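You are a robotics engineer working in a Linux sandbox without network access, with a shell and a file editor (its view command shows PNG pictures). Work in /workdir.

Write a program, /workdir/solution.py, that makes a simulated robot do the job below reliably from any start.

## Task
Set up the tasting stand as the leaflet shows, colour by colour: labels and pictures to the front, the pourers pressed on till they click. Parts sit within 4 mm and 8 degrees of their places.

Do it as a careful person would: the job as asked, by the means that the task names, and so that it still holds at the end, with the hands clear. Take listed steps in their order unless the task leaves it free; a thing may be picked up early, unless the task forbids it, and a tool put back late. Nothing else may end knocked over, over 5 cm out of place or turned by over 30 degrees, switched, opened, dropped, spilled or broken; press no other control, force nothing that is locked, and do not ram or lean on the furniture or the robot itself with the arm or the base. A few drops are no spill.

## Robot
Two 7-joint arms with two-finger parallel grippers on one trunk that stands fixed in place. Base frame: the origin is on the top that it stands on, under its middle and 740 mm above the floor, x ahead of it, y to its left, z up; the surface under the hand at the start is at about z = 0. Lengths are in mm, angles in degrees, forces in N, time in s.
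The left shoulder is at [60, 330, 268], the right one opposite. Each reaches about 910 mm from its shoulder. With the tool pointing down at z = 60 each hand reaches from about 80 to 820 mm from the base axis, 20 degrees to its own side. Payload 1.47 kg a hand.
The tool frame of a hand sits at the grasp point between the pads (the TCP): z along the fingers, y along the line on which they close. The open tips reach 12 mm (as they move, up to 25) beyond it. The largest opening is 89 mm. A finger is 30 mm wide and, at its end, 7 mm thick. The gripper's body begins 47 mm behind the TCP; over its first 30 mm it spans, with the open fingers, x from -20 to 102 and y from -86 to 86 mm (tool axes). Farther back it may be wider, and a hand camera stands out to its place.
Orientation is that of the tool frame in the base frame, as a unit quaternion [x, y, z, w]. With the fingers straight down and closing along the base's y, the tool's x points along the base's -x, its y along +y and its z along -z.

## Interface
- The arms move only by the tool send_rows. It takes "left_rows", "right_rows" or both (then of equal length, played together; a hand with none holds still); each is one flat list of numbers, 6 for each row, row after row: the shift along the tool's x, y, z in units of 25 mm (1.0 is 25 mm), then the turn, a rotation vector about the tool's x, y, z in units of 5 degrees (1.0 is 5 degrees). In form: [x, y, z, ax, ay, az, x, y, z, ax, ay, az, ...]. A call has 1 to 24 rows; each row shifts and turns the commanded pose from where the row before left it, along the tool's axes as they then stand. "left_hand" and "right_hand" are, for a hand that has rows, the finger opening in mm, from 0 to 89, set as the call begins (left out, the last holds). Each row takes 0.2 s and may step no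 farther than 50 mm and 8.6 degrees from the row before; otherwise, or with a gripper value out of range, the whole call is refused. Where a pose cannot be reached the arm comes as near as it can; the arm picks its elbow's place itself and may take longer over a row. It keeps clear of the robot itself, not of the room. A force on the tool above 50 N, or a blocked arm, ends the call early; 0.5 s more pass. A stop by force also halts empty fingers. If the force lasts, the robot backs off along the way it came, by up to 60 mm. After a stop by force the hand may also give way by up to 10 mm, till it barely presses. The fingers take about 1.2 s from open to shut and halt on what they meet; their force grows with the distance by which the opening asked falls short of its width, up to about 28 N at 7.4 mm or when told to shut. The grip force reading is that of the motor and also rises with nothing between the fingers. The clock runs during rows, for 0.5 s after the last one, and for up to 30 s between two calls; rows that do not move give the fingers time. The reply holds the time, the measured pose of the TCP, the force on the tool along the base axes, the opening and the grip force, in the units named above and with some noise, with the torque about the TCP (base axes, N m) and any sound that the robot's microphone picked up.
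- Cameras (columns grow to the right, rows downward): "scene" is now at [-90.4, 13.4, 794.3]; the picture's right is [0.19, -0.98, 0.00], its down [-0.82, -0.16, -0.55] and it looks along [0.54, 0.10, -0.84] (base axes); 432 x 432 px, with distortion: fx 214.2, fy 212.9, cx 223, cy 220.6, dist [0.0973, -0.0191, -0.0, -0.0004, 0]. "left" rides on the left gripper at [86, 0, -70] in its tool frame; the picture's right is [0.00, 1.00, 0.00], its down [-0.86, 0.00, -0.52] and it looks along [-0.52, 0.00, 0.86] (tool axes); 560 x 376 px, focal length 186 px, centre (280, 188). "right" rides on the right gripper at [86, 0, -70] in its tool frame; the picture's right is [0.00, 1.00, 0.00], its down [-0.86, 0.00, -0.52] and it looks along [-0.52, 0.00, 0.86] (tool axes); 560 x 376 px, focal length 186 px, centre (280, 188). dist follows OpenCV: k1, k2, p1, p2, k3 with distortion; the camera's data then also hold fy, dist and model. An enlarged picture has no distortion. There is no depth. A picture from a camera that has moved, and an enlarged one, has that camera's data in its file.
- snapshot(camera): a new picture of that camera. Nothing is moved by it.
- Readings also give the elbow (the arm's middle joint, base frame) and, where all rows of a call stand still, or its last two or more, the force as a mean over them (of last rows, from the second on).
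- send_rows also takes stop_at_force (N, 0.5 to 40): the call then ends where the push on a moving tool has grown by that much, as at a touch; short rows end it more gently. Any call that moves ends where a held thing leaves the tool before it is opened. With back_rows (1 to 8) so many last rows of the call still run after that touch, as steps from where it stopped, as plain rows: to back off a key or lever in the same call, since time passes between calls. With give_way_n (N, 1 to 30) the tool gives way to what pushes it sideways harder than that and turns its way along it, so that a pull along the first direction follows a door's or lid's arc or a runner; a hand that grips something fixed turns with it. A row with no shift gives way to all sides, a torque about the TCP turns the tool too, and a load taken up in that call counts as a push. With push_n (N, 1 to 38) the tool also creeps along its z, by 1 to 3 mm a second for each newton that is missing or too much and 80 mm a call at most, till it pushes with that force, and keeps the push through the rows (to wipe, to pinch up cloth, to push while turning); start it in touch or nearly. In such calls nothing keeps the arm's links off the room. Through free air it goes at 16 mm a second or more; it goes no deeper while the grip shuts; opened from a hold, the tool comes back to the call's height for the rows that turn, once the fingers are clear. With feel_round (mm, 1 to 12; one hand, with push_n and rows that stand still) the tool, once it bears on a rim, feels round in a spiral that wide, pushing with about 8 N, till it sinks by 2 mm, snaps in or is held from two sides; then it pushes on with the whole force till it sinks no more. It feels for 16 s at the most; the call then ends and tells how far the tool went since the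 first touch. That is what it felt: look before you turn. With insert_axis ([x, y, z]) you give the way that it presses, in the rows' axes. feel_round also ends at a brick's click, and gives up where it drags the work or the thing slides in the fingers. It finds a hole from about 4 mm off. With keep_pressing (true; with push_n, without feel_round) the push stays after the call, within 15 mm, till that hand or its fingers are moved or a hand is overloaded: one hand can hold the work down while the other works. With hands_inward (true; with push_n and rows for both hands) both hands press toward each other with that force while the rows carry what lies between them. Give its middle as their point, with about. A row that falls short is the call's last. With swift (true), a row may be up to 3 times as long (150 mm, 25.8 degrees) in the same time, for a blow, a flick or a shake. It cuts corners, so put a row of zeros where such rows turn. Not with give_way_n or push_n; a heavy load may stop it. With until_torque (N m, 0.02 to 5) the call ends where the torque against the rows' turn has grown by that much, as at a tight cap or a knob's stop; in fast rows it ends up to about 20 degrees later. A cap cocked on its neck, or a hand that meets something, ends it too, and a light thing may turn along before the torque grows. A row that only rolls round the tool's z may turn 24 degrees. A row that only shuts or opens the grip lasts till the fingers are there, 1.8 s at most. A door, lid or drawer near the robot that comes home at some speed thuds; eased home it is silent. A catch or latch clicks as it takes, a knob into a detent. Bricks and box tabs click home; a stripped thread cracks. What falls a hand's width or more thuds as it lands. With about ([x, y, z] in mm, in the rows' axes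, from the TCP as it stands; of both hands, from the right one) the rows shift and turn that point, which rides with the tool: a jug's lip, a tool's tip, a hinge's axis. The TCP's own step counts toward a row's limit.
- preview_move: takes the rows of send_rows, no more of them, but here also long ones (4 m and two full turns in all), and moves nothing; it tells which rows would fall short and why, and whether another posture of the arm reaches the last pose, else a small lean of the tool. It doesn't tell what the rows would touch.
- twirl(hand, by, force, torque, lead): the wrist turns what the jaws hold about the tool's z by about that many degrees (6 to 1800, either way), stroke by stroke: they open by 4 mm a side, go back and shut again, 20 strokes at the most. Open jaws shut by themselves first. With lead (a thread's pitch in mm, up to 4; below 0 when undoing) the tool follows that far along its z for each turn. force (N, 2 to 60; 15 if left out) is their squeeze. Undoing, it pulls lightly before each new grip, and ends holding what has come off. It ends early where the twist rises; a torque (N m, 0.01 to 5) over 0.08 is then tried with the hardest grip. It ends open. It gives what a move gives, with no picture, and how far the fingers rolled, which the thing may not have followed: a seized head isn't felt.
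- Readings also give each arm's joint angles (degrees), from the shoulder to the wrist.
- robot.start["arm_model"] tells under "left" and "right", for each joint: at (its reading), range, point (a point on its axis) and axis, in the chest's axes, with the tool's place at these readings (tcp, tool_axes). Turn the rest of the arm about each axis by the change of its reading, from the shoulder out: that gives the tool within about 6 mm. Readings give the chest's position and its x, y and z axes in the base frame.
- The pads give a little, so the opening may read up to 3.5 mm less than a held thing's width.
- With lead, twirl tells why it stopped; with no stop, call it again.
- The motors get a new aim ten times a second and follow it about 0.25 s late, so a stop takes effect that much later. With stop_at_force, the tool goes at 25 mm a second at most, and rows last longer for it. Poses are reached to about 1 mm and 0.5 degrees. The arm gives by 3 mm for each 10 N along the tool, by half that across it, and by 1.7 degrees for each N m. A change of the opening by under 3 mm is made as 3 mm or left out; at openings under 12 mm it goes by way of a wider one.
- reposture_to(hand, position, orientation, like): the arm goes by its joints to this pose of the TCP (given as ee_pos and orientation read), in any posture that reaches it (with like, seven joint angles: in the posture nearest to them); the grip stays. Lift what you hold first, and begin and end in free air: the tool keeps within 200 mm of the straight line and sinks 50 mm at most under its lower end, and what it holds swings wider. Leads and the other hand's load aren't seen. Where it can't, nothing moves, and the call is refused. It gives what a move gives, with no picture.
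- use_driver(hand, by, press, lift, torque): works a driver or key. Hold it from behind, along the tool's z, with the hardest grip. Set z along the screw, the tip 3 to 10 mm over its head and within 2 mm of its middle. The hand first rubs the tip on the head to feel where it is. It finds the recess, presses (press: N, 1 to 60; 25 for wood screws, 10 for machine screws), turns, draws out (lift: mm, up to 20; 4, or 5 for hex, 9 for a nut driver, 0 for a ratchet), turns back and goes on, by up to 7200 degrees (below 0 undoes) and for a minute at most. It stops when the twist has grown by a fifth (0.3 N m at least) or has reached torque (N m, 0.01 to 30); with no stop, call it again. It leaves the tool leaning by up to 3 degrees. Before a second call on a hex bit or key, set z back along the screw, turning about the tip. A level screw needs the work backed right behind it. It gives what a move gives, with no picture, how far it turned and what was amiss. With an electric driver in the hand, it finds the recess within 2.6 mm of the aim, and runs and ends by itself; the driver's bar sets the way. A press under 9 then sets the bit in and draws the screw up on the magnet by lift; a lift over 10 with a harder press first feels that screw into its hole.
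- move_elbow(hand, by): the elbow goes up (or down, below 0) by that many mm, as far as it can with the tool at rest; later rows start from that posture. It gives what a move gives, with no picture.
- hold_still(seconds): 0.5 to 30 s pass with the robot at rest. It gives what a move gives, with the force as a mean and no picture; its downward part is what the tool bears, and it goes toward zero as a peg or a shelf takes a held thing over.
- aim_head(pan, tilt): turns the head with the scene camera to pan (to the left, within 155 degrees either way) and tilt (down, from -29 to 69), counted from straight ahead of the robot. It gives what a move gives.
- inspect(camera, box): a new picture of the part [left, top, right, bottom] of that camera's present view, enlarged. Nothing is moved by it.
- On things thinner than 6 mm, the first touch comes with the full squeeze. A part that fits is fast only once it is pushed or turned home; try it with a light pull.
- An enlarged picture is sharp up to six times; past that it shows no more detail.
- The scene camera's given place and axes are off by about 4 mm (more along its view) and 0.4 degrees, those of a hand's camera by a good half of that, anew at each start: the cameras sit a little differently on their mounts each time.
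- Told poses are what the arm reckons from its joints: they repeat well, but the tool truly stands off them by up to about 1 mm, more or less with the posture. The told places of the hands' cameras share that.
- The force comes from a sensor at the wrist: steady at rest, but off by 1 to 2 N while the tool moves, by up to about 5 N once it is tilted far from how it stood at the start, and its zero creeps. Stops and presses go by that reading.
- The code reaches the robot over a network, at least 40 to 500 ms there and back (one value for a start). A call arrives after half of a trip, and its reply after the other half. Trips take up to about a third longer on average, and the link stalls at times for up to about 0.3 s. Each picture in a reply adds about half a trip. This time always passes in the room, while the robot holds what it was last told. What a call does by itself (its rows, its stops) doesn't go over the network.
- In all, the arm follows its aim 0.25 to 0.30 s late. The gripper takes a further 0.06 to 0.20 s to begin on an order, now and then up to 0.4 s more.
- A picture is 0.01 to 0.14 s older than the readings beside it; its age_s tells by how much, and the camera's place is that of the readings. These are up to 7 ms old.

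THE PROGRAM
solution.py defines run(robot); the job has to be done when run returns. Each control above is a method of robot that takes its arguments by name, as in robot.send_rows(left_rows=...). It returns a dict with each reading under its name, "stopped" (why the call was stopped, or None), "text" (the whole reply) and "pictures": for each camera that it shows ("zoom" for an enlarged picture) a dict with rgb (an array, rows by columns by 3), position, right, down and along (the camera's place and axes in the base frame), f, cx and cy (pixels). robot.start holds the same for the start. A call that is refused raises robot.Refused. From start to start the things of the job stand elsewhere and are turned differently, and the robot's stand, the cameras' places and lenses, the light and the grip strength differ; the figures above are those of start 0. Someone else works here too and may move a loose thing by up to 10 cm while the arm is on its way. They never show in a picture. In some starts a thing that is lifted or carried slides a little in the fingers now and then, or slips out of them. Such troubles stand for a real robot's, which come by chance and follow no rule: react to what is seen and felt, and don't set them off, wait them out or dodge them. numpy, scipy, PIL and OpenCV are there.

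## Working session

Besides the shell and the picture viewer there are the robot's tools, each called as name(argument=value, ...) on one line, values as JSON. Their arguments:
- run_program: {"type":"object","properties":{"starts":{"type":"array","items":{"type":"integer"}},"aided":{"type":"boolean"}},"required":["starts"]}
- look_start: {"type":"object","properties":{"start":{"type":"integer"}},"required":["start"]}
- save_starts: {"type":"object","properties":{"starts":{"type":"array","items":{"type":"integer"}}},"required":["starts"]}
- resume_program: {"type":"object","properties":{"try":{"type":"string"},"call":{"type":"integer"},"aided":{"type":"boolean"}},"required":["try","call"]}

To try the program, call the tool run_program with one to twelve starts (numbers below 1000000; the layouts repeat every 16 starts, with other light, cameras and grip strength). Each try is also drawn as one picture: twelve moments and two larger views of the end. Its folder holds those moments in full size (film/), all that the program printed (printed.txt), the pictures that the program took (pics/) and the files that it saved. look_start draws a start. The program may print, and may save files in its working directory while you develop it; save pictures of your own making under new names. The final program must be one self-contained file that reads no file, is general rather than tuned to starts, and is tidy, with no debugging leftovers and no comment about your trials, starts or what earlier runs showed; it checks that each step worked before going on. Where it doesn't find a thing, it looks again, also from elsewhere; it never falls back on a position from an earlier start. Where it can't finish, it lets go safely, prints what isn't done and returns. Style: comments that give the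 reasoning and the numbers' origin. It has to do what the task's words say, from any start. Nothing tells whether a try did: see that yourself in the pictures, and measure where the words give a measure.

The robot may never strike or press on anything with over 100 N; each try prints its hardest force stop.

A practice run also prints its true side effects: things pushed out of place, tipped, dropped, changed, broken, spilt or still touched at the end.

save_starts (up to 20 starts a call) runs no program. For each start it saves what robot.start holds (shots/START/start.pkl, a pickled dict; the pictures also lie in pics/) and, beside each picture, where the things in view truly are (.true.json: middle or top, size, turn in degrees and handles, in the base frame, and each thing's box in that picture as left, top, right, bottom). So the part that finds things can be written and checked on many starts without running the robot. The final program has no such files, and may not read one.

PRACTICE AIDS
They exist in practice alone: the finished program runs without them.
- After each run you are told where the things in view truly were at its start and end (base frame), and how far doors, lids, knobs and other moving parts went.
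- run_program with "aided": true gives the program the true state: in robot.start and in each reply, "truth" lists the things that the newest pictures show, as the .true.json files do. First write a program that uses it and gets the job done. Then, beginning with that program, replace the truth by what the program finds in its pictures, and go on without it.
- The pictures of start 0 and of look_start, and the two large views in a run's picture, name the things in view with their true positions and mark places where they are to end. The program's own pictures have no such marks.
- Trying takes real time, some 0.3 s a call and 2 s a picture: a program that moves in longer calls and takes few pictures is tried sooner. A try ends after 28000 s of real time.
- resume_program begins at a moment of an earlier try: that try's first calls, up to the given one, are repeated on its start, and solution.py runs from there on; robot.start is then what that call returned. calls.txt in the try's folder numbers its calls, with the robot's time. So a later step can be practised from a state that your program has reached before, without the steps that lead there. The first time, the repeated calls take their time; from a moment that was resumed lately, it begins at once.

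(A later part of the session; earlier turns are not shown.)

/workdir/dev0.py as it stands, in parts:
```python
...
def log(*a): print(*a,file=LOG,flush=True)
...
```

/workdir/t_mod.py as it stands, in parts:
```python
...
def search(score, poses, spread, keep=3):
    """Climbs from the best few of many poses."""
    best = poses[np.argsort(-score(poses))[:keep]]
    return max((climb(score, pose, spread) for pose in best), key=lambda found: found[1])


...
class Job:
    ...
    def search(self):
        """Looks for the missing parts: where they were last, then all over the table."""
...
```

```bash
cd /workdir; grep -v "^view" runs/015_start1/log.txt | cut -c1-230 | sed -n '1,400p' | awk '/=== advance/{c++} c<=1 || c==4 || c==5 || c==6' | head -130
```

```text
1 3.2 reposture_to left [402.3, 132.1, 927.8] F [1.2, 0.2, -1.2] w 88.7 0.0 [27, -9, 2, 44, 2, 64, -90] dq 3 
2 5.0 reposture_to right [428.6, -341.3, 420.3] F [0.5, -0.3, -0.3] w 88.7 0.1 [-29, -43, 13, 130, 25, 68, 144] dq 0 
4 8.6 reposture_to right [448.7, -398.5, 929.0] F [0.4, -0.1, -0.1] w 88.7 0.2 [-13, -7, 2, 41, 1, 66, 90] dq 3 
5 11.8 reposture_to left [337.9, 18.1, 420.6] F [0.3, -0.2, -0.3] w 88.7 0.0 [52, -19, 10, 110, -25, 81, -102] dq 1 
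room [828.8, -582.1, 13.7] [-95.9, 556.1, -89.4]
7 14.4 reposture_to left [161.9, 127.1, 433.1] F [0.0, 0.2, -0.3] w 88.7 0.0 [52, -52, 13, 125, -4, 97, -95] dq 1 
8 15.9 reposture_to left [71.0, 159.8, 333.5] F [0.0, -0.3, 0.0] w 88.7 0.1 [62, -64, 16, 142, 7, 100, -96] dq 0 
14 20.7 reposture_to left [208.9, 171.4, 374.1] F [-0.3, 0.5, -0.3] w 88.7 0.0 [38, -57, 8, 136, 1, 92, -63] dq 0 
15 22.9 reposture_to left [356.9, 172.0, 339.9] F [0.0, -0.1, 0.1] w 88.7 0.0 [34, -33, -2, 130, -7, 77, -13] dq 0 
21 28.3 reposture_to left [152.2, 99.2, 334.6] F [-0.2, -0.3, 0.0] w 88.7 0.1 [47, -37, 6, 131, 14, 98, -82] dq 0 
REFUSED reposture_to was refused: it found no way there; nothing moved
27 33.5 reposture_to left [132.0, 192.4, 352.7] F [-0.3, 0.0, 0.0] w 88.7 0.0 [49, -58, -3, 139, 10, 106, -115] dq 1 
REFUSED reposture_to was refused: it found no way there; nothing moved
28 35.3 reposture_to left [116.6, 233.0, 347.2] F [-0.2, 0.0, -0.1] w 88.7 0.0 [50, -70, -7, 143, 7, 110, -131] dq 2 
REFUSED reposture_to was refused: it found no way there; nothing moved
reposture_to was refused: it found no way there; nothing moved
REFUSED reposture_to was refused: it found no way there; nothing moved
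29 37.5 reposture_to left [114.8, 270.7, 338.3] F [0.0, 0.1, 0.2] w 88.7 0.1 [40, -77, -12, 145, 7, 115, -135] dq 1 
REFUSED reposture_to was refused: it found no way there; nothing moved
reposture_to was refused: it found no way there; nothing moved
30 41.5 reposture_to left [75.2, 257.3, 393.6] F [-0.1, 0.0, 0.0] w 88.7 0.1 [22, -80, 2, 135, 13, 122, -5] dq 0 
31 45.4 reposture_to left [56.1, 226.1, 342.4] F [0.0, -0.1, 0.3] w 88.7 0.1 [23, -82, 16, 141, 17, 121, 137] dq 7 
37 50.9 reposture_to left [278.7, 280.8, 342.4] F [-0.3, -0.2, -0.2] w 88.7 0.1 [17, -49, -1, 137, -3, 93, 119] dq 1 
43 57.0 reposture_to left [447.3, 261.6, 929.9] F [1.2, -0.3, -1.0] w 88.7 0.2 [12, -8, -1, 42, -1, 65, 90] dq 2 
44 59.5 reposture_to right [407.0, -412.5, 340.2] F [0.0, 0.0, 0.1] w 88.7 0.1 [-14, -17, 3, 115, -3, 90, 94] dq 0 
50 64.9 reposture_to right [188.9, -325.8, 333.1] F [0.1, -0.2, 0.0] w 88.7 0.0 [-25, -78, 6, 148, 11, 105, 146] dq 2 
56 73.5 reposture_to right [457.6, -244.2, 340.3] F [0.1, 0.0, -0.2] w 88.7 0.0 [5, -21, 6, 122, 2, 71, -65] dq 3 
62 79.1 reposture_to right [243.0, -274.4, 334.7] F [0.2, 0.1, 0.3] w 88.7 0.0 [14, -43, 5, 134, -2, 105, -145] dq 0 
68 117.6 reposture_to right [323.4, -92.0, 162.4] F [0.2, -0.4, -0.3] w 88.7 0.1 [36, -19, 0, 149, 17, 48, 92] dq 1 
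70 123.0 reposture_to right [322.6, -90.8, 162.2] F [0.0, 0.1, -0.4] w 88.7 0.1 [48, -19, 0, 149, -16, 48, -93] dq 0 
72 125.8 reposture_to right [326.5, -130.5, 156.3] F [0.1, -0.1, -0.2] w 88.7 0.1 [36, -20, -4, 150, 9, 52, -44] dq 0 
74 129.1 reposture_to right [571.5, -218.3, 550.2] F [0.3, 0.0, -0.1] w 88.7 0.1 [14, -14, -2, 96, 4, 59, -44] dq 1 
75 131.3 reposture_to right [448.5, -399.0, 928.6] F [0.6, -0.3, -0.2] w 88.7 0.1 [-8, -7, -2, 41, -1, 66, -44] dq 2 
76 134.2 reposture_to left [553.0, -6.1, 558.2] F [-0.1, -0.3, -0.5] w 88.7 0.0 [26, -1, 11, 82, -9, 57, -2] dq 7 
77 137.9 reposture_to left [323.4, -91.4, 162.8] F [-0.1, -0.4, -0.2] w 88.7 0.0 [47, 7, 16, 121, -19, 50, -93] dq 6 
79 143.3 reposture_to left [323.9, -91.0, 162.7] F [-0.4, 0.2, 0.0] w 88.7 0.1 [60, 7, -7, 121, 17, 50, 94] dq 3 
81 147.0 reposture_to left [306.9, -65.0, 158.3] F [-0.5, 0.0, -0.2] w 88.7 0.0 [57, 3, 1, 126, 0, 49, 0] dq 1 
[('yellow bottle', [0.72, 0.72, 0.5]), ('orange bottle', [0.75, 0.75, 0.54]), ('green bottle', [0.73, 0.73, 0.41]), ('blue bottle', [0.75, 0.75, 0.65]), ('yellow cup', [0.71, 0.71, 0.49]), ('orange cup', [0.66, 0.66, 0.39]), ('gre
=== advance yellow bottle call 82 cpu 76
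83 151.7 reposture_to left [334.6, 236.0, 192.9] F [0.0, -0.5, 0.2] w 88.7 0.0 [29, -27, 7, 150, -23, 68, -106] dq 0 
85 157.0 reposture_to left [371.2, 287.4, 193.2] F [-0.5, 0.1, -0.5] w 88.7 0.0 [4, -10, -6, 133, 13, 80, 75] dq 5 
study yellow bottle 0.56 (np.float64(0.5559007491406651), np.float64(0.3671376047651823))
prints [np.float32(0.0064047296), np.float32(0.01352743), np.float32(0.006276938), np.float32(0.07455967)]
  studied err [-0.2  0.1 -0.6] tilt 0/0 yaw -80/-77
  plan left cost 1.2 w 36 open 54 tilt 0 tcp [-0. -0. 86.] goal [323.  27.  15.] lean 0
87 160.3 send_rows left [371.1, 287.3, 193.2] F [-0.5, 0.2, -0.2] w 54.1 0.0 [4, -10, -6, 133, 13, 80, 75] {'left_hand': 54.0} 
88 165.7 reposture_to left [326.6, 278.8, 180.7] F [-0.1, -0.1, 0.4] w 54.1 0.1 [33, -41, -21, 158, -15, 62, -146] dq 1 
hover 0.66 [ 0.1 -0.3  0.1 -0.  -0.   1.4]
90 167.6 send_rows left [326.9, 279.3, 164.6] F [0.2, 0.2, -0.2] w 54.1 0.0 [32, -39, -21, 160, -16, 59, -144] {} 
91 171.3 send_rows left [327.3, 279.1, 95.3] F [-0.1, -0.6, -0.1] w 54.1 0.1 [33, -29, -25, 166, -18, 42, -144] {'stop_at_force': 7} 
92 173.1 send_rows left [327.3, 279.2, 95.5] F [0.1, -0.6, 0.2] w 36.0 23.2 [32, -29, -25, 166, -18, 42, -144] {'left_hand': 27.0} 
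93 175.7 send_rows left [326.9, 279.5, 181.2] F [0.2, -0.3, -1.6] w 36.0 23.3 [33, -41, -21, 158, -15, 62, -143] {} 
94 177.9 reposture_to left [331.2, 111.2, 317.3] F [-0.1, 0.0, -2.2] w 36.0 24.0 [38, -40, 3, 142, -2, 61, -102] dq 0 
95 179.7 reposture_to left [322.9, 26.8, 166.6] F [0.2, -0.4, -2.2] w 36.0 24.1 [46, -8, 3, 137, 0, 52, -104] dq 2 
inhand 0.53 [ 0.  -0.7 -0.3 -0.4  0.   0. ] 0.7 [ 0.1  0.2 -3.4 -0.  -0.   0. ]
  held err [-0.5 -0.3  3.5] tilt 0/0 yaw -63/-63
stand 0.87 [ 0.1 -0.3 -0.  -0.  -0.  -0. ]
98 182.4 send_rows left [323.3, 27.7, 131.5] F [0.0, -0.3, -1.9] w 36.0 23.2 [46, -5, 3, 140, 0, 45, -104] {} 
99 183.5 send_rows left [323.5, 26.3, 129.4] F [-0.1, -0.2, -1.8] w 36.0 23.6 [46, -4, 3, 140, 0, 45, -104] {} 
100 188.3 send_rows left [323.4, 26.6, 105.1] F [0.1, -0.1, -1.8] w 36.0 23.6 [46, -2, 3, 141, 0, 40, -104] {'stop_at_force': 4} stopped in row 19 (left hand): the force on the tool changed by as much as was asked; the commanded p
short 3.0133525020293828
101 189.6 send_rows left [323.5, 26.4, 105.3] F [0.0, -0.1, -0.1] w 45.2 0.1 [46, -2, 3, 141, 0, 40, -104] {'left_hand': 45.0} 
102 191.8 send_rows left [322.8, 27.0, 184.8] F [-0.1, 0.0, 0.0] w 45.2 0.1 [46, -10, 3, 136, 1, 54, -104] {} 
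placed 0.76 [ 1.1 -0.9 -0.4 -0.   0.   0.7]
  set err [-0.8  0.3  0.6] tilt 0/0 yaw -62/-62
=== advance orange bottle call 144 cpu 81
145 281.4 reposture_to left [412.0, 158.9, 196.4] F [-0.1, -0.4, 0.1] w 45.6 0.0 [32, -4, -1, 126, -10, 70, 7] dq 1 
146 283.2 reposture_to left [394.6, 385.8, 140.4] F [-0.3, -0.3, 0.1] w 45.6 0.0 [14, -6, -16, 138, -14, 65, 26] dq 8 
148 287.4 reposture_to left [386.3, 363.1, 134.3] F [0.0, -0.5, 0.1] w 45.6 0.0 [-13, -25, 16, 160, -17, 39, 150] dq 1 
study orange bottle 0.62 (np.float64(0.6232518978512344), np.float64(0.6429560813361007))
  studied err [-1.1  0.3 -1.6] tilt 89/90 yaw 60/102
  plan left cost 5.1 w 36 open 54 tilt 60 tcp [-15.   0.  63.] goal [382. 400.   0.] lean 0
150 290.6 send_rows left [386.4, 363.1, 134.3] F [0.0, -0.5, 0.4] w 54.4 0.1 [-13, -25, 16, 160, -17, 39, 150] {'left_hand': 54.0} 
151 297.1 reposture_to left [312.9, 217.7, 125.8] F [0.2, 0.1, -0.7] w 54.4 0.0 [55, -55, -65, 168, -22, 44, -91] dq 1 
152 298.8 reposture_to left [367.3, 332.2, 95.3] F [-0.1, 0.4, -1.6] w 54.4 0.1 [50, -63, -95, 159, -23, 42, -80] dq 1 
153 300.4 reposture_to left [381.3, 416.3, 83.6] F [-0.3, 0.1, -0.9] w 54.4 0.0 [53, -47, -89, 150, -27, 46, -87] dq 0 
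hover 0.75 [ 0.1  0.1 -0.1  0.1  0.  -0. ]
155 302.2 send_rows left [381.6, 416.9, 68.8] F [-0.6, 0.0, -0.7] w 54.4 0.1 [56, -47, -93, 150, -28, 44, -88] {} 
156 304.7 send_rows left [381.4, 416.3, 31.4] F [-0.6, 0.4, -0.6] w 54.4 0.2 [63, -46, -103, 151, -32, 37, -88] {'stop_at_force': 7} 
157 306.4 send_rows left [381.3, 416.2, 31.6] F [-0.4, 0.3, -0.1] w 36.0 24.6 [63, -46, -103, 151, -32, 37, -88] {'left_hand': 27.0} 
158 308.4 send_rows left [380.7, 416.4, 83.3] F [-1.1, 0.2, -2.8] w 36.0 25.1 [53, -47, -88, 150, -27, 46, -87] {} 
SETBACK in bring the left arm has no clear way
SETBACK in advance the left arm has no clear way
159 313.8 send_rows left [380.4, 416.2, 152.9] F [-0.8, 0.6, -2.7] w 36.0 25.7 [44, -50, -73, 147, -22, 57, -84] {} 
=== advance orange bottle call 159 cpu 87
160 316.0 reposture_to left [313.9, 349.8, 106.9] F [-0.5, 0.2, -2.4] w 36.0 25.6 [49, -50, -78, 154, -22, 63, -90] dq 1 
161 319.8 reposture_to left [264.7, 313.5, 164.0] F [-0.4, -0.2, -1.3] w 36.0 25.0 [46, -20, -23, 148, -19, 88, 31] dq 2 
162 321.6 reposture_to left [392.2, 384.1, 191.9] F [-0.5, -0.2, -1.6] w 36.0 25.0 [12, -11, -13, 134, -14, 74, 25] dq 0 
164 325.8 reposture_to left [382.6, 362.5, 184.5] F [-0.2, -0.4, -1.7] w 36.0 25.2 [-7, -32, 11, 156, -15, 49, 147] dq 2 
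study orange bottle 0.16 (np.float64(0.15713007502572318), np.float64(0.34168213725677776))
SETBACK in study the orange bottle is not where it was
SETBACK in advance the orange bottle is not where it was
166 328.6 send_rows left [367.8, 347.5, 251.9] F [-0.2, -0.5, -1.9] w 36.0 24.7 [-4, -40, 10, 150, -12, 64, 144] {} 
167 333.3 reposture_to left [368.3, 346.2, 234.5] F [-0.3, -0.3, -1.7] w 36.0 25.2 [4, -36, 3, 149, -15, 64, -34] dq 0 
173 339.5 reposture_to left [334.3, 383.4, 238.6] F [-0.3, -0.2, -1.9] w 36.0 24.9 [5, -50, -10, 157, -15, 64, -141] dq 1 
179 344.2 reposture_to left [298.1, 378.4, 272.4] F [-0.2, -0.7, -2.3] w 36.0 25.2 [7, -73, -16, 162, -15, 70, -116] dq 1 
180 347.2 reposture_to left [266.2, 471.9, 209.1] F [-0.2, -0.3, -2.5] w 36.0 24.6 [-40, -60, -20, 169, 16, 61, -20] dq 0 
=== advance black pourer call 185 cpu 96
the left arm has no clear way
the left arm has no clear way
186 368.9 reposture_to left [319.1, 328.6, 234.9] F [-0.3, -0.3, -2.4] w 36.0 25.2 [-7, -72, -5, 172, 13, 57, -19] dq 0 
187 372.6 reposture_to left [448.1, 398.7, 928.4] F [1.1, -0.4, -3.1] w 36.0 24.7 [-9, -8, -1, 42, 0, 65, -20] dq 1 
188 374.8 reposture_to right [589.1, -465.1, 535.8] F [0.6, 0.1, -0.2] w 88.7 0.0 [-2, -13, -15, 98, 14, 52, -7] dq 1 
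189 377.1 reposture_to right [403.4, -402.3, 124.6] F [0.4, 0.1, -0.1] w 88.7 0.1 [5, -17, -29, 155, 29, 40, 30] dq 1 
191 380.6 reposture_to right [434.6, -406.7, 130.6] F [-0.1, 0.1, -0.3] w 88.7 0.1 [-11, -5, 10, 140, -28, 52, -60] dq 6 
study black pourer 0.69 (np.float64(0.6882582151370197), np.float64(0.674548185019902))
  studied err [-65.1 -25.1   0.2] tilt 0/0 yaw 15/-69
  plan right cost 1.8 w 28 open 46 tilt 16 tcp [-0. -4. 29.] goal [323.  27. 127.] lean 0
193 386.3 send_rows right [434.3, -407.0, 130.4] F [-0.1, 0.2, -0.3] w 45.6 0.1 [-11, -5, 10, 140, -27, 52, -60] {'right_hand': 46.0} 
194 388.9 reposture_to right [435.7, -409.4, 112.0] F [0.0, 0.1, -0.1] w 45.6 0.0 [-17, 0, -1, 136, 17, 53, -134] dq 27 
hover 0.77 [-0.1 -0.2  0.  -0.   0.  -0. ]
196 390.7 send_rows right [436.0, -408.2, 97.4] F [0.0, -0.1, 0.1] w 45.6 0.1 [-17, 2, -1, 137, 17, 51, -135] {} 
197 394.0 send_rows right [436.5, -408.8, 38.1] F [0.0, 0.0, -0.2] w 45.6 0.1 [-17, 11, 0, 139, 21, 41, -139] {'stop_at_force': 7} 
198 395.9 send_rows right [436.2, -408.7, 37.7] F [0.0, 0.1, -0.2] w 27.5 21.6 [-17, 11, 0, 139, 21, 41, -139] {'right_hand': 19.0} 
199 398.2 send_rows right [435.9, -408.7, 111.9] F [0.0, 0.2, -0.3] w 27.5 21.8 [-17, 0, -1, 137, 17, 53, -134] {} 
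200 400.5 reposture_to right [481.2, -327.8, 211.4] F [-0.1, 0.0, -0.2] w 27.5 21.7 [-5, -12, -1, 134, 17, 54, -122] dq 0 
201 404.1 reposture_to right [321.8, 23.2, 220.4] F [0.3, -0.2, -0.3] w 27.5 21.5 [29, -16, 21, 138, 17, 43, -33] dq 0 
inhand 0.7 [ 0.  -0.6  0.3 -0.1 -0.   0. ] 0.76 [ 0.  -0.3  0.9  1.5  0.   0. ]
  held err [-146.1  322.8  183. ] tilt 0/0 yaw -18/-69
stand 0.87 [ 0.2 -0.   0.   0.   0.   0. ]
neck 0.64 [-0.2  0.9  0.  -0.   0.   0.2]
205 407.7 send_rows right [322.6, 21.8, 175.6] F [0.0, 0.0, -0.3] w 27.5 21.9 [30, -12, 22, 143, 18, 34, -34] {} 
206 408.8 send_rows right [322.7, 22.0, 173.2] F [0.5, 0.1, -0.2] w 27.5 21.7 [30, -11, 22, 143, 18, 34, -34] {} 
207 412.9 send_rows right [322.9, 22.1, 155.0] F [-0.2, -0.2, 0.2] w 27.5 21.9 [30, -9, 22, 144, 18, 31, -34] {'stop_at_force': 4} stopped in row 15 (right hand): the force on the tool changed by as much as was asked; the commande
short -0.39765072521436196
208 415.8 send_rows right [329.9, 36.3, 145.7] F [-2.4, -1.5, 30.3] w 27.5 21.8 [30, -5, 23, 143, 17, 26, -34] {'push_n': 36} 
   >> heard: snap
clock: 415.8
left_ee_pos: [448.0, 398.4, 928.9]
left_orientation: [0.758, -0.064, 0.628, -0.165]
```

View /workdir/runs/015_start3/film.png

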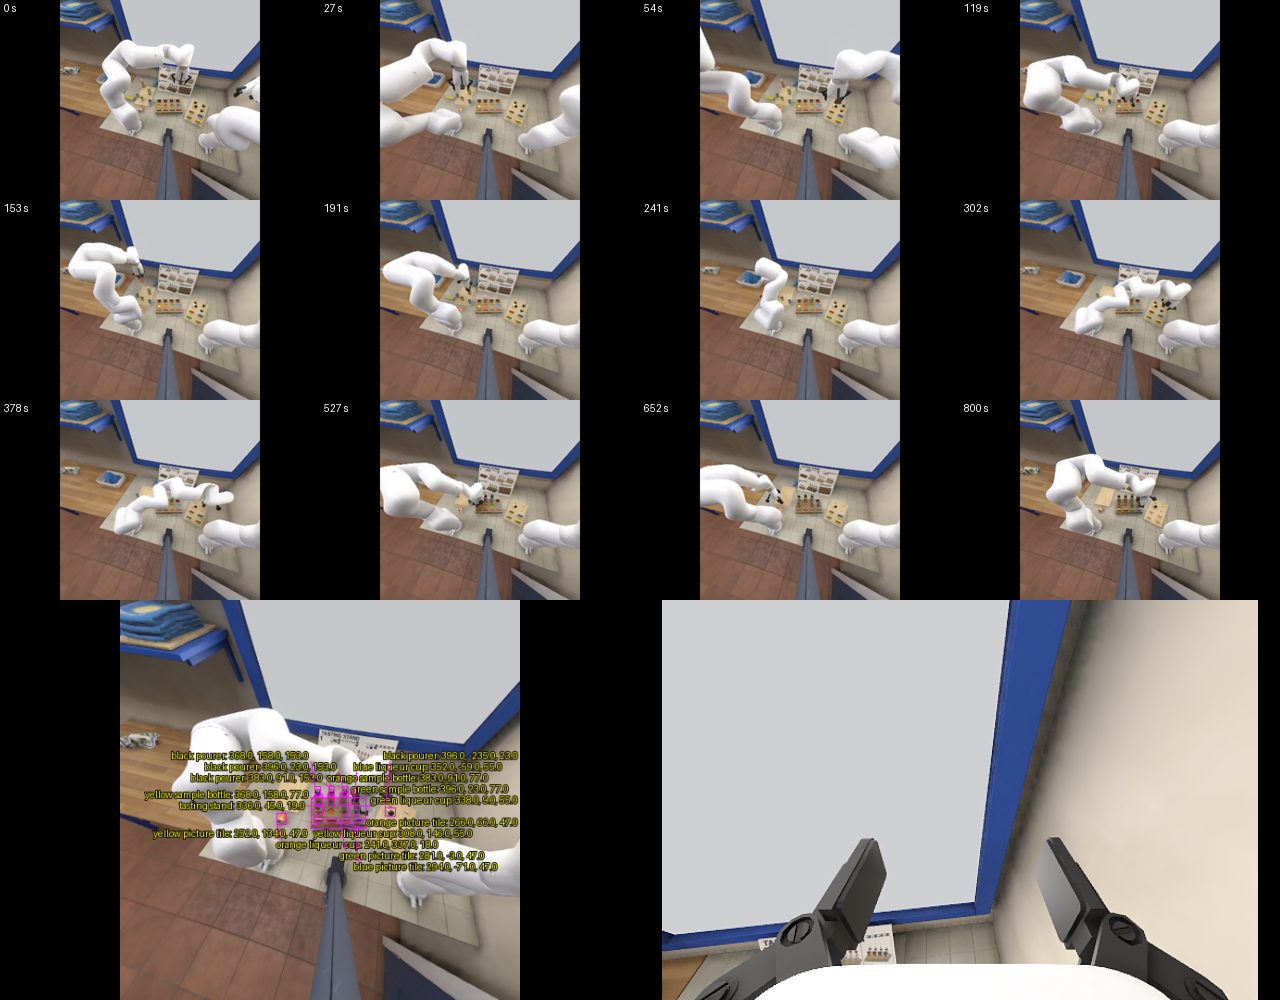

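```bash
cd /workdir; cat > lg.py <<'EOF'
import sys,re
run=sys.argv[1]; pat=sys.argv[2] if len(sys.argv)>2 else None
L=open(f'runs/{run}/log.txt').read().split('\n')
on=pat is None
for l in L:
    if l.startswith('=== ') and pat: on=bool(re.search(pat,l))
    if not on: continue
    if pat is None and (re.match(r'\d+ \d+\.\d ',l) or l.startswith(('view','left_','right_','chest','head pan','clock','prints'))): continue
    l=re.sub(r'np\.float\d+\(([-\d.e]+)\)',lambda m:'%.2f'%float(m.group(1)),l)
    l=l.replace('reposture_to','rp').replace('send_rows','sr').replace('(left hand): the force on the tool changed by as much as was asked','touch').replace('(right hand): the force on the tool changed by as much as was asked','touch')
    l=re.sub(r'; the commanded.*','',l); l=re.sub(r' +',' ',l).replace(', ',',').replace('-0. ','0 ').replace('-0.]','0]').replace(' 0. ',' 0 ')
    if l.startswith(('left_','right_','chest','head pan','clock')): continue
    print(l[:220])
EOF
python lg.py 015_start3 | grep -v "^hover\|^stand\|studied\|^study"; sed -n '/^208 /,/pressed/p' runs/015_start1/log.txt | cut -c1-300
```

```text
room [689.6,-602.6,-5.3] [-114.6,611.0,-88.3]
[('yellow bottle',[0.68,0.68,0.5]),('orange bottle',[0.71,0.71,0.53]),('green bottle',[0.68,0.68,0.32]),('blue bottle',[0.83,0.83,0.8]),('yellow cup',[0.68,0.68,0.5]),('orange cup',[0.8,0.8,0.65]),('green cup',[0.76,0.76
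=== advance orange bottle call 78 cpu 65
 plan left cost 1.0 w 36 open 54 tilt 0 tcp [0 0 86.] goal [381. 91. 15.] lean 0
inhand 0.61 [ 0.1 0.1 0.1 0 0 0. ] 0.61 [ 0.1 0.1 0.1 0 0 0. ]
 held err [-0.7 0.1 -0.8] tilt 0/1 yaw -78/-79
short -1.1788023975790765
placed 0.65 [-1.7 -0.1 -0.3 0 0 -0.4]
 set err [-0.4 0.5 0.7] tilt 0/0 yaw -78/-78
=== advance green bottle call 98 cpu 67
 plan left cost 1.0 w 36 open 54 tilt 0 tcp [ 0 0 102.] goal [396. 22. 15.] lean 0
inhand 0.6 [ 0.1 -0.1 0.2 0 0 0. ] 0.59 [ 0.2 -0.1 0.2 0 0. 0 ]
 held err [-0.7 0.2 -1.2] tilt 0/0 yaw -78/-79
short -1.4471118081148457
placed 0.66 [-0.9 -0.2 0.2 0 0. -0.5]
 set err [-0.6 1.3 1.2] tilt 0/0 yaw -78/-79
=== advance yellow bottle call 119 cpu 69
 plan left cost 3.9 w 36 open 54 tilt 60 tcp [-15. 0 37.] goal [235. 502. 0.] lean 0
inhand 0.58 [-1. 0 0.1 0 0.3 0 ] 0.62 [-1.5 0 0.4 0 0.2 0 ]
 held err [-1.4 -0.5 -0.1] tilt 0/0 yaw -180/-90
short 0.0662435666328065
=== advance yellow bottle call 138 cpu 71
 plan left cost 1.1 w 36 open 54 tilt 8 tcp [0 0 86.] goal [366. 159. 15.] lean 0
inhand 0.61 [ 0.1 -0.4 -0.1 0 0 0 ] 0.63 [ 0.7 -0.4 -1.6 0 0.8 0 ]
 held err [ 0 0.8 -0.4] tilt 0/0 yaw -78/-79
short -1.3717009165393357
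placed 0.69 [ 0.4 0 -0.2 0 0 -0.1]
 set err [-0.5 1.2 0.8] tilt 0/0 yaw -78/-79
=== advance blue bottle call 160 cpu 72
SETBACK in advance no hand can get at the blue bottle
=== advance blue bottle call 161 cpu 73
SETBACK in advance no hand can get at the blue bottle
=== advance black pourer call 161 cpu 73
 plan left cost 1.6 w 28 open 46 tilt 0 tcp [ 0 0 28.] goal [366. 160. 127.] lean 0
inhand 0.73 [ 0 -0.1 -0.1 0 0. 0 ] 0.77 [-0.8 0.4 -0.9 0.8 1.3 0 ]
 held err [-28.8 396.3 195.6] tilt 0/90 yaw 132/134
neck 0.65 [ 0.1 0 0. 0 0. -0.3]
short 0.28058090903775224
 >> heard: snap
left joints allow a turn about the tool's z of: [350.0,-50.0]
heard: snap
pressed -13.308802548841697
placed 0.77 [ 1.4 0.9 0 0 0 -150. ]
 set err [-27.4 394.4 131. ] tilt 0/90 yaw 132/134
=== advance black pourer call 183 cpu 77
 plan left cost 1.5 w 28 open 46 tilt 0 tcp [ 0 0 27.] goal [381. 91. 127.] lean 0
inhand 0.54 [ 0.5 -0.2 -0.3 -0.2 -0.3 0 ] 0.73 [-0.6 0.4 -3.6 0 0 0 ]
 held err [-0.1 0.3 3.6] tilt 0/0 yaw 132/29
neck 0.62 [ 0.1 -0.2 0 0 0 0.1]
short 3.7970286863905187
 >> heard: snap
left joints allow a turn about the tool's z of: [310.0,-30.0]
heard: snap
pressed 2.7849569845242286
placed 0.73 [ 0 1. 0.2 0 0. -149.9]
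 set err [-1. 0 1.2] tilt 0/0 yaw 132/29
=== advance black pourer call 206 cpu 81
 plan left cost 1.9 w 28 open 46 tilt 16 tcp [-3. 2. 29.] goal [396. 22. 127.] lean 0
inhand 0.71 [ 0.1 -0.1 -0.1 0 0 0 ] 0.72 [ 0.2 -0.2 0 0. 0.1 0 ]
 held err [-0.6 0.8 0.1] tilt 0/0 yaw -33/-151
neck 0.65 [ 1.6 0.4 0 0 0 -0.3]
short 0.8230032537081371
 >> heard: snap
left joints allow a turn about the tool's z of: [140.0,-210.0]
heard: snap
pressed -6.598095630412473
placed 0.76 [-0.6 0.1 0.1 0 0 45. ]
 set err [-0.6 0.6 1.1] tilt 0/0 yaw -33/-150
=== advance black pourer call 229 cpu 86
 plan left cost 3.6 w 28 open 46 tilt 90 tcp [-22. 0 -6.] goal [161. -93. 14.] lean 90
SETBACK in take the black pourer was not between the fingers
SETBACK in advance the black pourer was not between the fingers
=== advance black pourer call 260 cpu 89
 plan left cost 3.8 w 28 open 46 tilt 90 tcp [-22. 0 -6.] goal [161. -93. 14.] lean 90
SETBACK in take the black pourer was not between the fingers
SETBACK in advance the black pourer was not between the fingers
=== advance yellow cup call 291 cpu 91
 plan left cost 1.3 w 39 open 57 tilt 0 tcp [ 0 0 46.] goal [307. 147. 28.] lean 0
inhand 0.66 [-0.2 0 0.1 0 0.1 0 ] 0.67 [-0.6 0.1 -0.2 0.1 0.2 0 ]
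 held err [-0.3 0.5 -0.2] tilt 0/0 yaw 57/-77
short 2.531258273277878
placed 0.76 [ 1. -0.5 1. 0 0 135. ]
 set err [-0.8 -0.1 -1. ] tilt 0/0 yaw 57/-77
=== advance green cup call 312 cpu 97
 plan left cost 1.8 w 39 open 57 tilt 8 tcp [0 0 42.] goal [337. 10. 28.] lean 0
inhand 0.65 [ 0.3 -0.3 0.6 -0.1 -0.1 0 ] 0.65 [ 1. -1. 0.4 -0.5 -0.5 0 ]
 held err [-0.9 0.8 -0.6] tilt 0/1 yaw 102/20
short 2.3390674185413154
placed 0.71 [ -0.2 1.5 1. 0 0 -179.9]
 set err [ 0.3 1.8 -1. ] tilt 0/0 yaw 102/20
=== advance blue cup call 334 cpu 104
 plan left cost 1.3 w 39 open 57 tilt 0 tcp [ 0 0. 44.] goal [352. -58. 28.] lean 0
inhand 0.63 [-0.1 -0.4 0.7 0.2 -0.1 0 ] 0.65 [-0.6 -1.1 0.4 -0.1 0.1 0 ]
 held err [-1. 1.2 -0.4] tilt 0/0 yaw 42/64
short 2.218391192648177
placed 0.78 [ 8.000e-01 -1.000e-01 8.000e-01 -0.000e+00 0.000e+00 1.201e+02]
 set err [-0.2 -0.5 -1.2] tilt 0/0 yaw 42/64
=== advance orange cup call 358 cpu 111
 plan left cost 5.9 w 39 open 57 tilt 75 tcp [-14. 0 40.] goal [235. 502. 0.] lean 0
REFUSED rp was refused: it found no way there; nothing moved
REFUSED rp was refused: it found no way there; nothing moved
REFUSED rp was refused: it found no way there; nothing moved
SETBACK in take rp was refused: it found no way there; nothing moved
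SETBACK in advance rp was refused: it found no way there; nothing moved
=== advance orange cup call 369 cpu 113
 plan left cost 5.9 w 39 open 57 tilt 75 tcp [-14. 0 40.] goal [235. 502. 0.] lean 0
REFUSED rp was refused: it found no way there; nothing moved
REFUSED rp was refused: it found no way there; nothing moved
REFUSED rp was refused: it found no way there; nothing moved
SETBACK in take rp was refused: it found no way there; nothing moved
SETBACK in advance rp was refused: it found no way there; nothing moved
=== advance yellow tile call 379 cpu 114
 plan left cost 1.3 w 9 open 27 tilt 0 tcp [ 0 0 64.] goal [251. 134. 27.] lean 0
inhand 0.71 [ 0.1 0.2 0 0 -0.1 0 ] 0.71 [ 0.4 0.2 0 0 -0.6 0 ]
 held err [-1.3 1.1 0.1] tilt 0/1 yaw -78/-78
short -1.0728590755560639
placed 0.8 [ 0.8 0.9 0 0 0 -0.1]
 set err [-0.2 0.3 1. ] tilt 0/0 yaw -78/-78
=== advance orange tile call 403 cpu 116
 plan left cost 1.0 w 9 open 27 tilt 0 tcp [0 0 64.] goal [265. 66. 27.] lean 0
inhand 0.83 [-0.1 0 -0.1 0 0.1 0 ] 0.84 [-0.1 0.1 -0.7 0 1. 0 ]
 held err [ 0 0.2 0 ] tilt 0/0 yaw -78/-78
short 8.890965378031769
placed 0.44 [-0.6 1.2 0 0 0 0.5]
 set err [0.2 1.5 1. ] tilt 0/0 yaw -78/-77
=== advance green tile call 423 cpu 116
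 plan left cost 1.2 w 9 open 27 tilt 0 tcp [0 0 64.] goal [280. -2. 27.] lean 0
inhand 0.58 [ 0.2 0 0.1 0 -0.1 0 ] 0.62 [ 0.3 0 0.6 0 0 0 ]
 held err [-0.2 1.1 -1.1] tilt 0/0 yaw -78/-78
short -1.2974138486413374
placed 0.69 [ 0.1 0.3 0.1 0 0 0.1]
 set err [-0.8 0.9 1.1] tilt 0/0 yaw -78/-78
=== advance blue tile call 443 cpu 118
 plan left cost 1.0 w 9 open 27 tilt 0 tcp [ 0 0 64.] goal [294. -71. 27.] lean 0
inhand 0.88 [-0.1 0 0.1 0 0 0 ] 0.93 [ 0.4 0 1.3 0 -0.1 0 ]
 held err [-0.4 0.4 -0.5] tilt 0/1 yaw -78/-78
short -1.1067361879616406
placed 0.71 [ 0.4 -0.5 0 0 0 0.4]
 set err [0.1 0.3 1. ] tilt 0/0 yaw -78/-78

208 415.8 send_rows right [329.9, 36.3, 145.7] F [-2.4, -1.5, 30.3] w 27.5 21.8 [30, -5, 23, 143, 17, 26, -34] {'push_n': 36} 
   >> heard: snap
clock: 415.8
left_ee_pos: [448.0, 398.4, 928.9]
left_orientation: [0.758, -0.064, 0.628, -0.165]
left_force: [0.7, -1.2, -2.9]
left_mean force: [0.67, -1.08, -2.88]
left_ft_torque: [0.02, -0.05, 0.16]
left_grip_width: 36.0
left_finger_force: 24.8
left_joint angles: [-8.7, -7.9, -1.0, 41.8, -0.2, 65.1, -19.6]
left_elbow: [70.8, 332.8, 565.0]
right_ee_pos: [329.9, 36.3, 145.7]
right_orientation: [0.798, 0.582, 0.126, -0.087]
right_force: [-2.4, -1.5, 30.3]
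right_mean force: [-2.11, -2.27, 24.42]
right_ft_torque: [0.16, 0.27, 0.03]
right_grip_width: 27.5
right_finger_force: 21.8
right_joint angles: [29.6, -5.4, 23.1, 143.0, 17.0, 26.1, -33.5]
right_elbow: [68.1, -302.0, 564.0]
right joints allow a turn about the tool's z of: [210.0, -140.0]
chest position: [0.0, -0.1, 268.2]
chest axes: [[1.0, 0.0, 0.0003], [0.0, 1.0, 0.0], [-0.0003, 0.0, 1.0]]
head pan, tilt: [-0.6, 62.0]
heard: snap
pressed -9.577013267702299
```

```bash
cd /workdir; python lg.py 015_start3 "pourer call (161|183|206|229)" | grep -v "^view\|allow" | cut -c1-170; python lg.py 015_start1 "pourer call 185" | tail -12 | cut -c1-170
```

```text
=== advance black pourer call 161 cpu 73
162 294.7 rp left [334.2,-283.2,124.9] F [0.2,0.0,0.0] w 45.6 0.0 [63,42,14,80,-41,59,-38] dq 2 
164 297.6 rp left [342.9,-279.4,124.9] F [0.2,0.4,0.4] w 45.6 0.1 [52,44,9,75,24,60,39] dq 2 
study black pourer 0.7 (0.70,0.74)
 studied err [-66.4 22.8 -0.1] tilt 0/0 yaw -10/-108
 plan left cost 1.6 w 28 open 46 tilt 0 tcp [ 0 0 28.] goal [366. 160. 127.] lean 0
166 300.6 sr left [342.9,-279.3,124.8] F [-0.1,0.3,0.5] w 45.6 0.1 [52,44,9,75,23,60,39] {'left_hand': 46.0} 
167 302.1 rp left [349.0,-310.2,108.5] F [-0.1,0.5,0.2] w 45.6 0.0 [65,58,2,49,-2,73,27] dq 2 
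hover 0.78 [-0.2 0 0 0 0. 0 ]
169 303.6 sr left [348.4,-310.8,95.0] F [-0.2,0.1,0.6] w 45.6 0.0 [65,59,2,49,-2,72,27] {} 
170 306.8 sr left [348.5,-310.6,37.3] F [0.1,0.5,0.6] w 45.6 0.1 [65,62,2,54,-2,64,27] {'stop_at_force': 7} 
171 309.2 sr left [348.7,-310.6,37.6] F [0.5,-0.2,1.0] w 27.1 22.4 [64,62,2,53,-2,65,26] {'left_hand': 19.0} 
172 311.1 sr left [347.7,-309.6,109.1] F [-0.1,0.0,0.0] w 27.1 22.5 [64,57,3,50,-2,73,26] {} 
173 314.2 rp left [366.1,160.7,220.3] F [0.3,0.1,0.2] w 27.1 22.3 [28,-23,0,141,0,62,131] dq 1 
inhand 0.73 [ 0 -0.1 -0.1 0 0. 0 ] 0.77 [-0.8 0.4 -0.9 0.8 1.3 0 ]
 held err [-28.8 396.3 195.6] tilt 0/90 yaw 132/134
stand 0.79 [-0.2 -0.2 0 0 0 -0.1]
neck 0.65 [ 0.1 0 0. 0 0. -0.3]
177 316.8 sr left [366.5,159.4,175.8] F [-0.2,0.1,0.4] w 27.1 22.3 [28,-19,1,146,0,54,131] {} 
178 317.8 sr left [366.6,159.4,173.2] F [0.1,0.2,0.6] w 27.1 22.1 [28,-19,1,146,0,54,131] {} 
179 321.6 sr left [367.0,158.8,156.0] F [-0.1,0.2,1.2] w 27.1 21.4 [28,-18,1,148,0,50,131] {'stop_at_force': 4} stopped in row 15 touch
short 0.28058090903775224
180 324.4 sr left [371.2,156.2,142.4] F [-6.1,0.7,28.9] w 26.9 21.4 [28,-15,1,148,1,46,131] {'push_n': 36} 
 >> heard: snap
heard: snap
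pressed -13.308802548841697
181 326.6 sr left [370.1,156.6,142.1] F [0.3,0.0,0.7] w 36.7 0.0 [28,-15,2,148,1,47,131] {'left_hand': 37.0} 
182 328.6 sr left [366.7,159.0,206.5] F [0.5,0.0,0.6] w 36.7 0.1 [27,-22,2,142,1,60,130] {} 
placed 0.77 [ 1.4 0.9 0 0 0 -150. ]
 set err [-27.4 394.4 131. ] tilt 0/90 yaw 132/134
=== advance black pourer call 183 cpu 77
184 332.4 rp left [438.8,28.3,349.1] F [0.4,-0.2,0.4] w 36.7 0.1 [36,-12,5,115,-7,61,86] dq 2 
185 335.9 rp left [422.9,-224.5,124.7] F [0.2,0.2,0.5] w 36.7 0.2 [70,41,-8,80,-25,57,-40] dq 2 
187 338.9 rp left [429.5,-219.7,124.6] F [0.2,0.5,0.4] w 36.7 0.1 [41,40,11,83,23,54,44] dq 0 
study black pourer 0.69 (0.69,0.70)
 studied err [-0.3 0.7 0.3] tilt 0/0 yaw 4/-109
 plan left cost 1.5 w 28 open 46 tilt 0 tcp [ 0 0 27.] goal [381. 91. 127.] lean 0
189 342.2 sr left [429.6,-219.6,124.3] F [-0.3,0.3,0.3] w 46.1 0.0 [41,40,11,83,23,54,44] {'left_hand': 46.0} 
190 343.8 rp left [443.1,-246.1,108.9] F [0.0,0.0,0.5] w 46.1 0.1 [52,54,8,56,-7,70,33] dq 1 
hover 0.74 [-0.1 -0.3 0 0 0. 0 ]
192 345.2 sr left [442.3,-247.6,96.3] F [0.1,0.3,0.9] w 46.1 0.1 [52,55,8,56,-7,70,33] {} 
193 348.6 sr left [441.8,-245.4,35.0] F [0.0,0.1,0.6] w 46.1 0.1 [52,58,8,60,-7,62,34] {'stop_at_force': 7} 
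194 350.7 sr left [442.0,-245.3,35.2] F [0.1,0.2,0.6] w 27.6 27.5 [52,58,8,60,-7,62,34] {'left_hand': 19.0} 
195 352.9 sr left [442.1,-245.3,108.6] F [0.0,0.2,0.0] w 27.6 27.9 [52,54,8,57,-7,70,33] {} 
196 355.9 rp left [381.1,90.3,217.5] F [0.4,0.1,0.3] w 26.9 25.4 [37,-12,0,132,0,60,139] dq 0 
inhand 0.54 [ 0.5 -0.2 -0.3 -0.2 -0.3 0 ] 0.73 [-0.6 0.4 -3.6 0 0 0 ]
 held err [-0.1 0.3 3.6] tilt 0/0 yaw 132/29
stand 0.8 [ 0.4 -0.1 0 0 0 0 ]
neck 0.62 [ 0.1 -0.2 0 0 0 0.1]
200 358.6 sr left [380.9,91.7,172.9] F [0.0,0.0,0.4] w 26.9 25.8 [36,-9,0,136,0,53,139] {} 
201 359.6 sr left [380.1,90.5,170.4] F [-0.2,0.2,0.4] w 26.9 25.9 [36,-9,1,137,0,52,139] {} 
202 362.8 sr left [380.1,90.9,156.7] F [-0.1,-0.1,1.3] w 26.9 25.7 [36,-8,1,138,0,50,139] {'stop_at_force': 4} stopped in row 12 touch
short 3.7970286863905187
203 365.6 sr left [386.1,85.6,155.7] F [-5.1,1.9,35.5] w 27.1 26.2 [36,-7,1,138,0,48,138] {'push_n': 36} 
 >> heard: snap
heard: snap
pressed 2.7849569845242286
204 367.8 sr left [385.6,85.9,155.5] F [-0.1,-0.1,0.6] w 37.2 0.0 [36,-7,1,138,0,48,139] {'left_hand': 37.0} 
205 369.8 sr left [380.3,89.6,214.5] F [0.1,-0.1,0.4] w 37.2 0.0 [35,-12,2,132,1,60,138] {} 
placed 0.73 [ 0 1. 0.2 0 0. -149.9]
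 set err [-1. 0 1.2] tilt 0/0 yaw 132/29
=== advance black pourer call 206 cpu 81
207 375.6 rp left [466.5,-54.9,284.1] F [0.1,0.1,0.5] w 37.2 0.0 [41,8,7,101,-15,62,32] dq 6 
208 378.0 rp left [398.7,-306.1,124.8] F [-0.1,-0.4,0.7] w 37.2 0.1 [67,53,4,59,-32,64,-46] dq 1 
210 381.2 rp left [406.6,-302.0,124.1] F [-0.1,0.1,0.3] w 37.2 0.0 [49,58,9,52,20,68,45] dq 2 
study black pourer 0.64 (0.64,0.69)
 studied err [-0.8 0.3 0.3] tilt 0/0 yaw 9/-109
 plan left cost 1.9 w 28 open 46 tilt 16 tcp [-3. 2. 29.] goal [396. 22. 127.] lean 0
212 385.2 sr left [406.7,-302.0,124.2] F [-0.1,-0.1,0.5] w 46.1 0.0 [49,58,9,52,20,68,45] {'left_hand': 46.0} 
213 387.0 rp left [410.4,-330.6,112.2] F [0.3,0.1,0.7] w 46.1 0.0 [63,58,4,52,-17,60,51] dq 1 
hover 0.75 [ 0.2 0.3 0 0 0. 0 ]
215 389.2 sr left [410.8,-329.9,96.9] F [0.1,0.0,0.4] w 46.1 0.0 [63,58,4,53,-17,58,52] {} 
216 392.4 sr left [411.6,-330.4,38.4] F [0.0,0.0,0.9] w 46.1 0.0 [63,63,3,55,-18,51,53] {'stop_at_force': 7} 
217 394.5 sr left [411.7,-330.4,38.4] F [-0.1,-0.2,0.9] w 28.1 27.1 [63,63,3,55,-18,51,53] {'left_hand': 19.0} 
218 396.7 sr left [411.2,-330.2,112.4] F [0.1,-0.2,0.1] w 28.1 27.2 [63,57,4,53,-17,59,51] {} 
219 399.3 rp left [394.1,25.3,221.2] F [0.2,-0.2,0.5] w 28.1 27.6 [42,-12,-1,136,9,42,-29] dq 1 
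inhand 0.71 [ 0.1 -0.1 -0.1 0 0 0 ] 0.72 [ 0.2 -0.2 0 0. 0.1 0 ]
 held err [-0.6 0.8 0.1] tilt 0/0 yaw -33/-151
stand 0.77 [-0.6 -0.1 0 0 0. 0 ]
neck 0.65 [ 1.6 0.4 0 0 0 -0.3]
223 402.2 sr left [394.4,24.7,176.2] F [0.2,-0.2,0.7] w 28.1 27.4 [42,-8,-1,140,10,34,-30] {} 
224 403.1 sr left [394.7,23.6,174.4] F [0.0,0.1,0.3] w 28.1 27.4 [42,-8,-1,140,11,33,-31] {} 
225 406.8 sr left [394.4,24.7,156.9] F [0.0,0.0,1.3] w 28.1 27.1 [42,-6,-1,142,12,30,-32] {'stop_at_force': 4} stopped in row 15 touch
short 0.8230032537081371
226 409.6 sr left [403.1,13.0,149.4] F [-4.1,2.1,32.6] w 28.1 26.5 [42,-3,-1,140,14,27,-33] {'push_n': 36} 
 >> heard: snap
heard: snap
pressed -6.598095630412473
227 412.0 sr left [402.9,13.0,149.4] F [0.0,0.0,0.8] w 36.7 0.0 [42,-3,-1,140,14,27,-33] {'left_hand': 37.0} 
228 414.7 sr left [399.2,16.1,206.6] F [-0.1,0.0,0.5] w 36.7 0.1 [41,-9,0,136,10,39,-29] {} 
placed 0.76 [-0.6 0.1 0.1 0 0 45. ]
 set err [-0.6 0.6 1.1] tilt 0/0 yaw -33/-150
=== advance black pourer call 229 cpu 86
230 418.9 rp left [426.4,-222.0,110.7] F [0.0,0.1,0.5] w 36.7 0.1 [46,33,11,98,-1,31,-143] dq 1 
232 423.0 rp left [404.4,-205.6,110.4] F [0.1,-0.1,0.7] w 36.7 0.0 [45,51,11,61,7,80,-1] dq 1 
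study black pourer 0.74 (0.74,0.84)
 studied err [ 0 0.1 -0.8] tilt 90/90 yaw -154/135
 plan left cost 3.6 w 28 open 46 tilt 90 tcp [-22. 0 -6.] goal [161. -93. 14.] lean 90
234 425.2 sr left [404.0,-205.9,110.3] F [0.0,0.0,0.6] w 45.6 0.1 [46,51,11,61,7,80,-2] {'left_hand': 46.0} 
235 427.5 rp left [371.0,-258.3,94.2] F [0.4,-0.1,0.7] w 45.6 0.0 [56,47,10,71,-8,63,-70] dq 2 
hover 0.76 [0 -0.2 0.7 -0.2 0 0 ]
237 429.0 sr left [372.4,-257.9,79.1] F [0.4,0.1,0.1] w 45.6 0.0 [56,49,10,71,-8,62,-70] {} 
238 431.2 sr left [372.0,-257.3,44.9] F [-0.1,-0.2,0.4] w 45.6 0.1 [56,51,10,72,-8,58,-70] {'stop_at_force': 7} 
239 432.8 sr left [371.9,-257.7,45.7] F [0.0,-0.7,2.1] w 20.4 3.3 [56,51,10,72,-8,58,-70] {'left_hand': 19.0} 
240 434.3 sr left [372.0,-257.2,45.2] F [-0.1,-0.1,0.5] w 46.1 0.0 [56,51,10,72,-8,58,-70] {'left_hand': 46.0} 
SETBACK in take the black pourer was not between the fingers
SETBACK in advance the black pourer was not between the fingers
241 435.9 sr left [371.5,-257.4,115.1] F [0.2,-0.2,0.5] w 46.1 0.2 [55,46,11,69,-8,66,-70] {} 
242 437.3 rp left [345.7,-264.4,239.3] F [-0.1,0.1,0.5] w 46.1 0.0 [63,44,10,52,-18,86,-77] dq 1 
243 438.9 sr left [345.4,-264.0,238.7] F [0.0,0.0,0.4] w 88.8 0.1 [63,44,10,52,-18,86,-77] {'left_hand': 89.0} 
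249 443.1 rp left [397.5,-135.0,224.5] F [0.0,0.0,0.1] w 88.8 0.1 [27,11,23,112,20,44,-146] dq 3 
255 449.0 rp left [439.8,-145.7,223.4] F [-0.2,0.2,0.4] w 88.8 0.0 [33,20,14,97,21,55,9] dq 1 
207 412.9 sr right [322.9,22.1,155.0] F [-0.2,-0.2,0.2] w 27.5 21.9 [30,-9,22,144,18,31,-34] {'stop_at_force': 4} stopped in row 15 touch
short -0.39765072521436196
208 415.8 sr right [329.9,36.3,145.7] F [-2.4,-1.5,30.3] w 27.5 21.8 [30,-5,23,143,17,26,-34] {'push_n': 36} 
 >> heard: snap
right joints allow a turn about the tool's z of: [210.0,-140.0]
heard: snap
pressed -9.577013267702299
209 418.0 sr right [329.7,36.1,145.6] F [0.4,0.0,0.0] w 37.7 0.0 [30,-5,23,143,17,27,-33] {'right_hand': 37.0} 
210 420.2 sr right [325.7,32.0,204.3] F [0.2,-0.1,-0.5] w 37.7 0.0 [29,-13,22,138,16,40,-32] {} 
view 52 set_in black pourer
placed 0.78 [ 0.4 -0.5 0 0 0 45. ]
 set err [-146.1 321.9 118. ] tilt 0/0 yaw -18/-69
```

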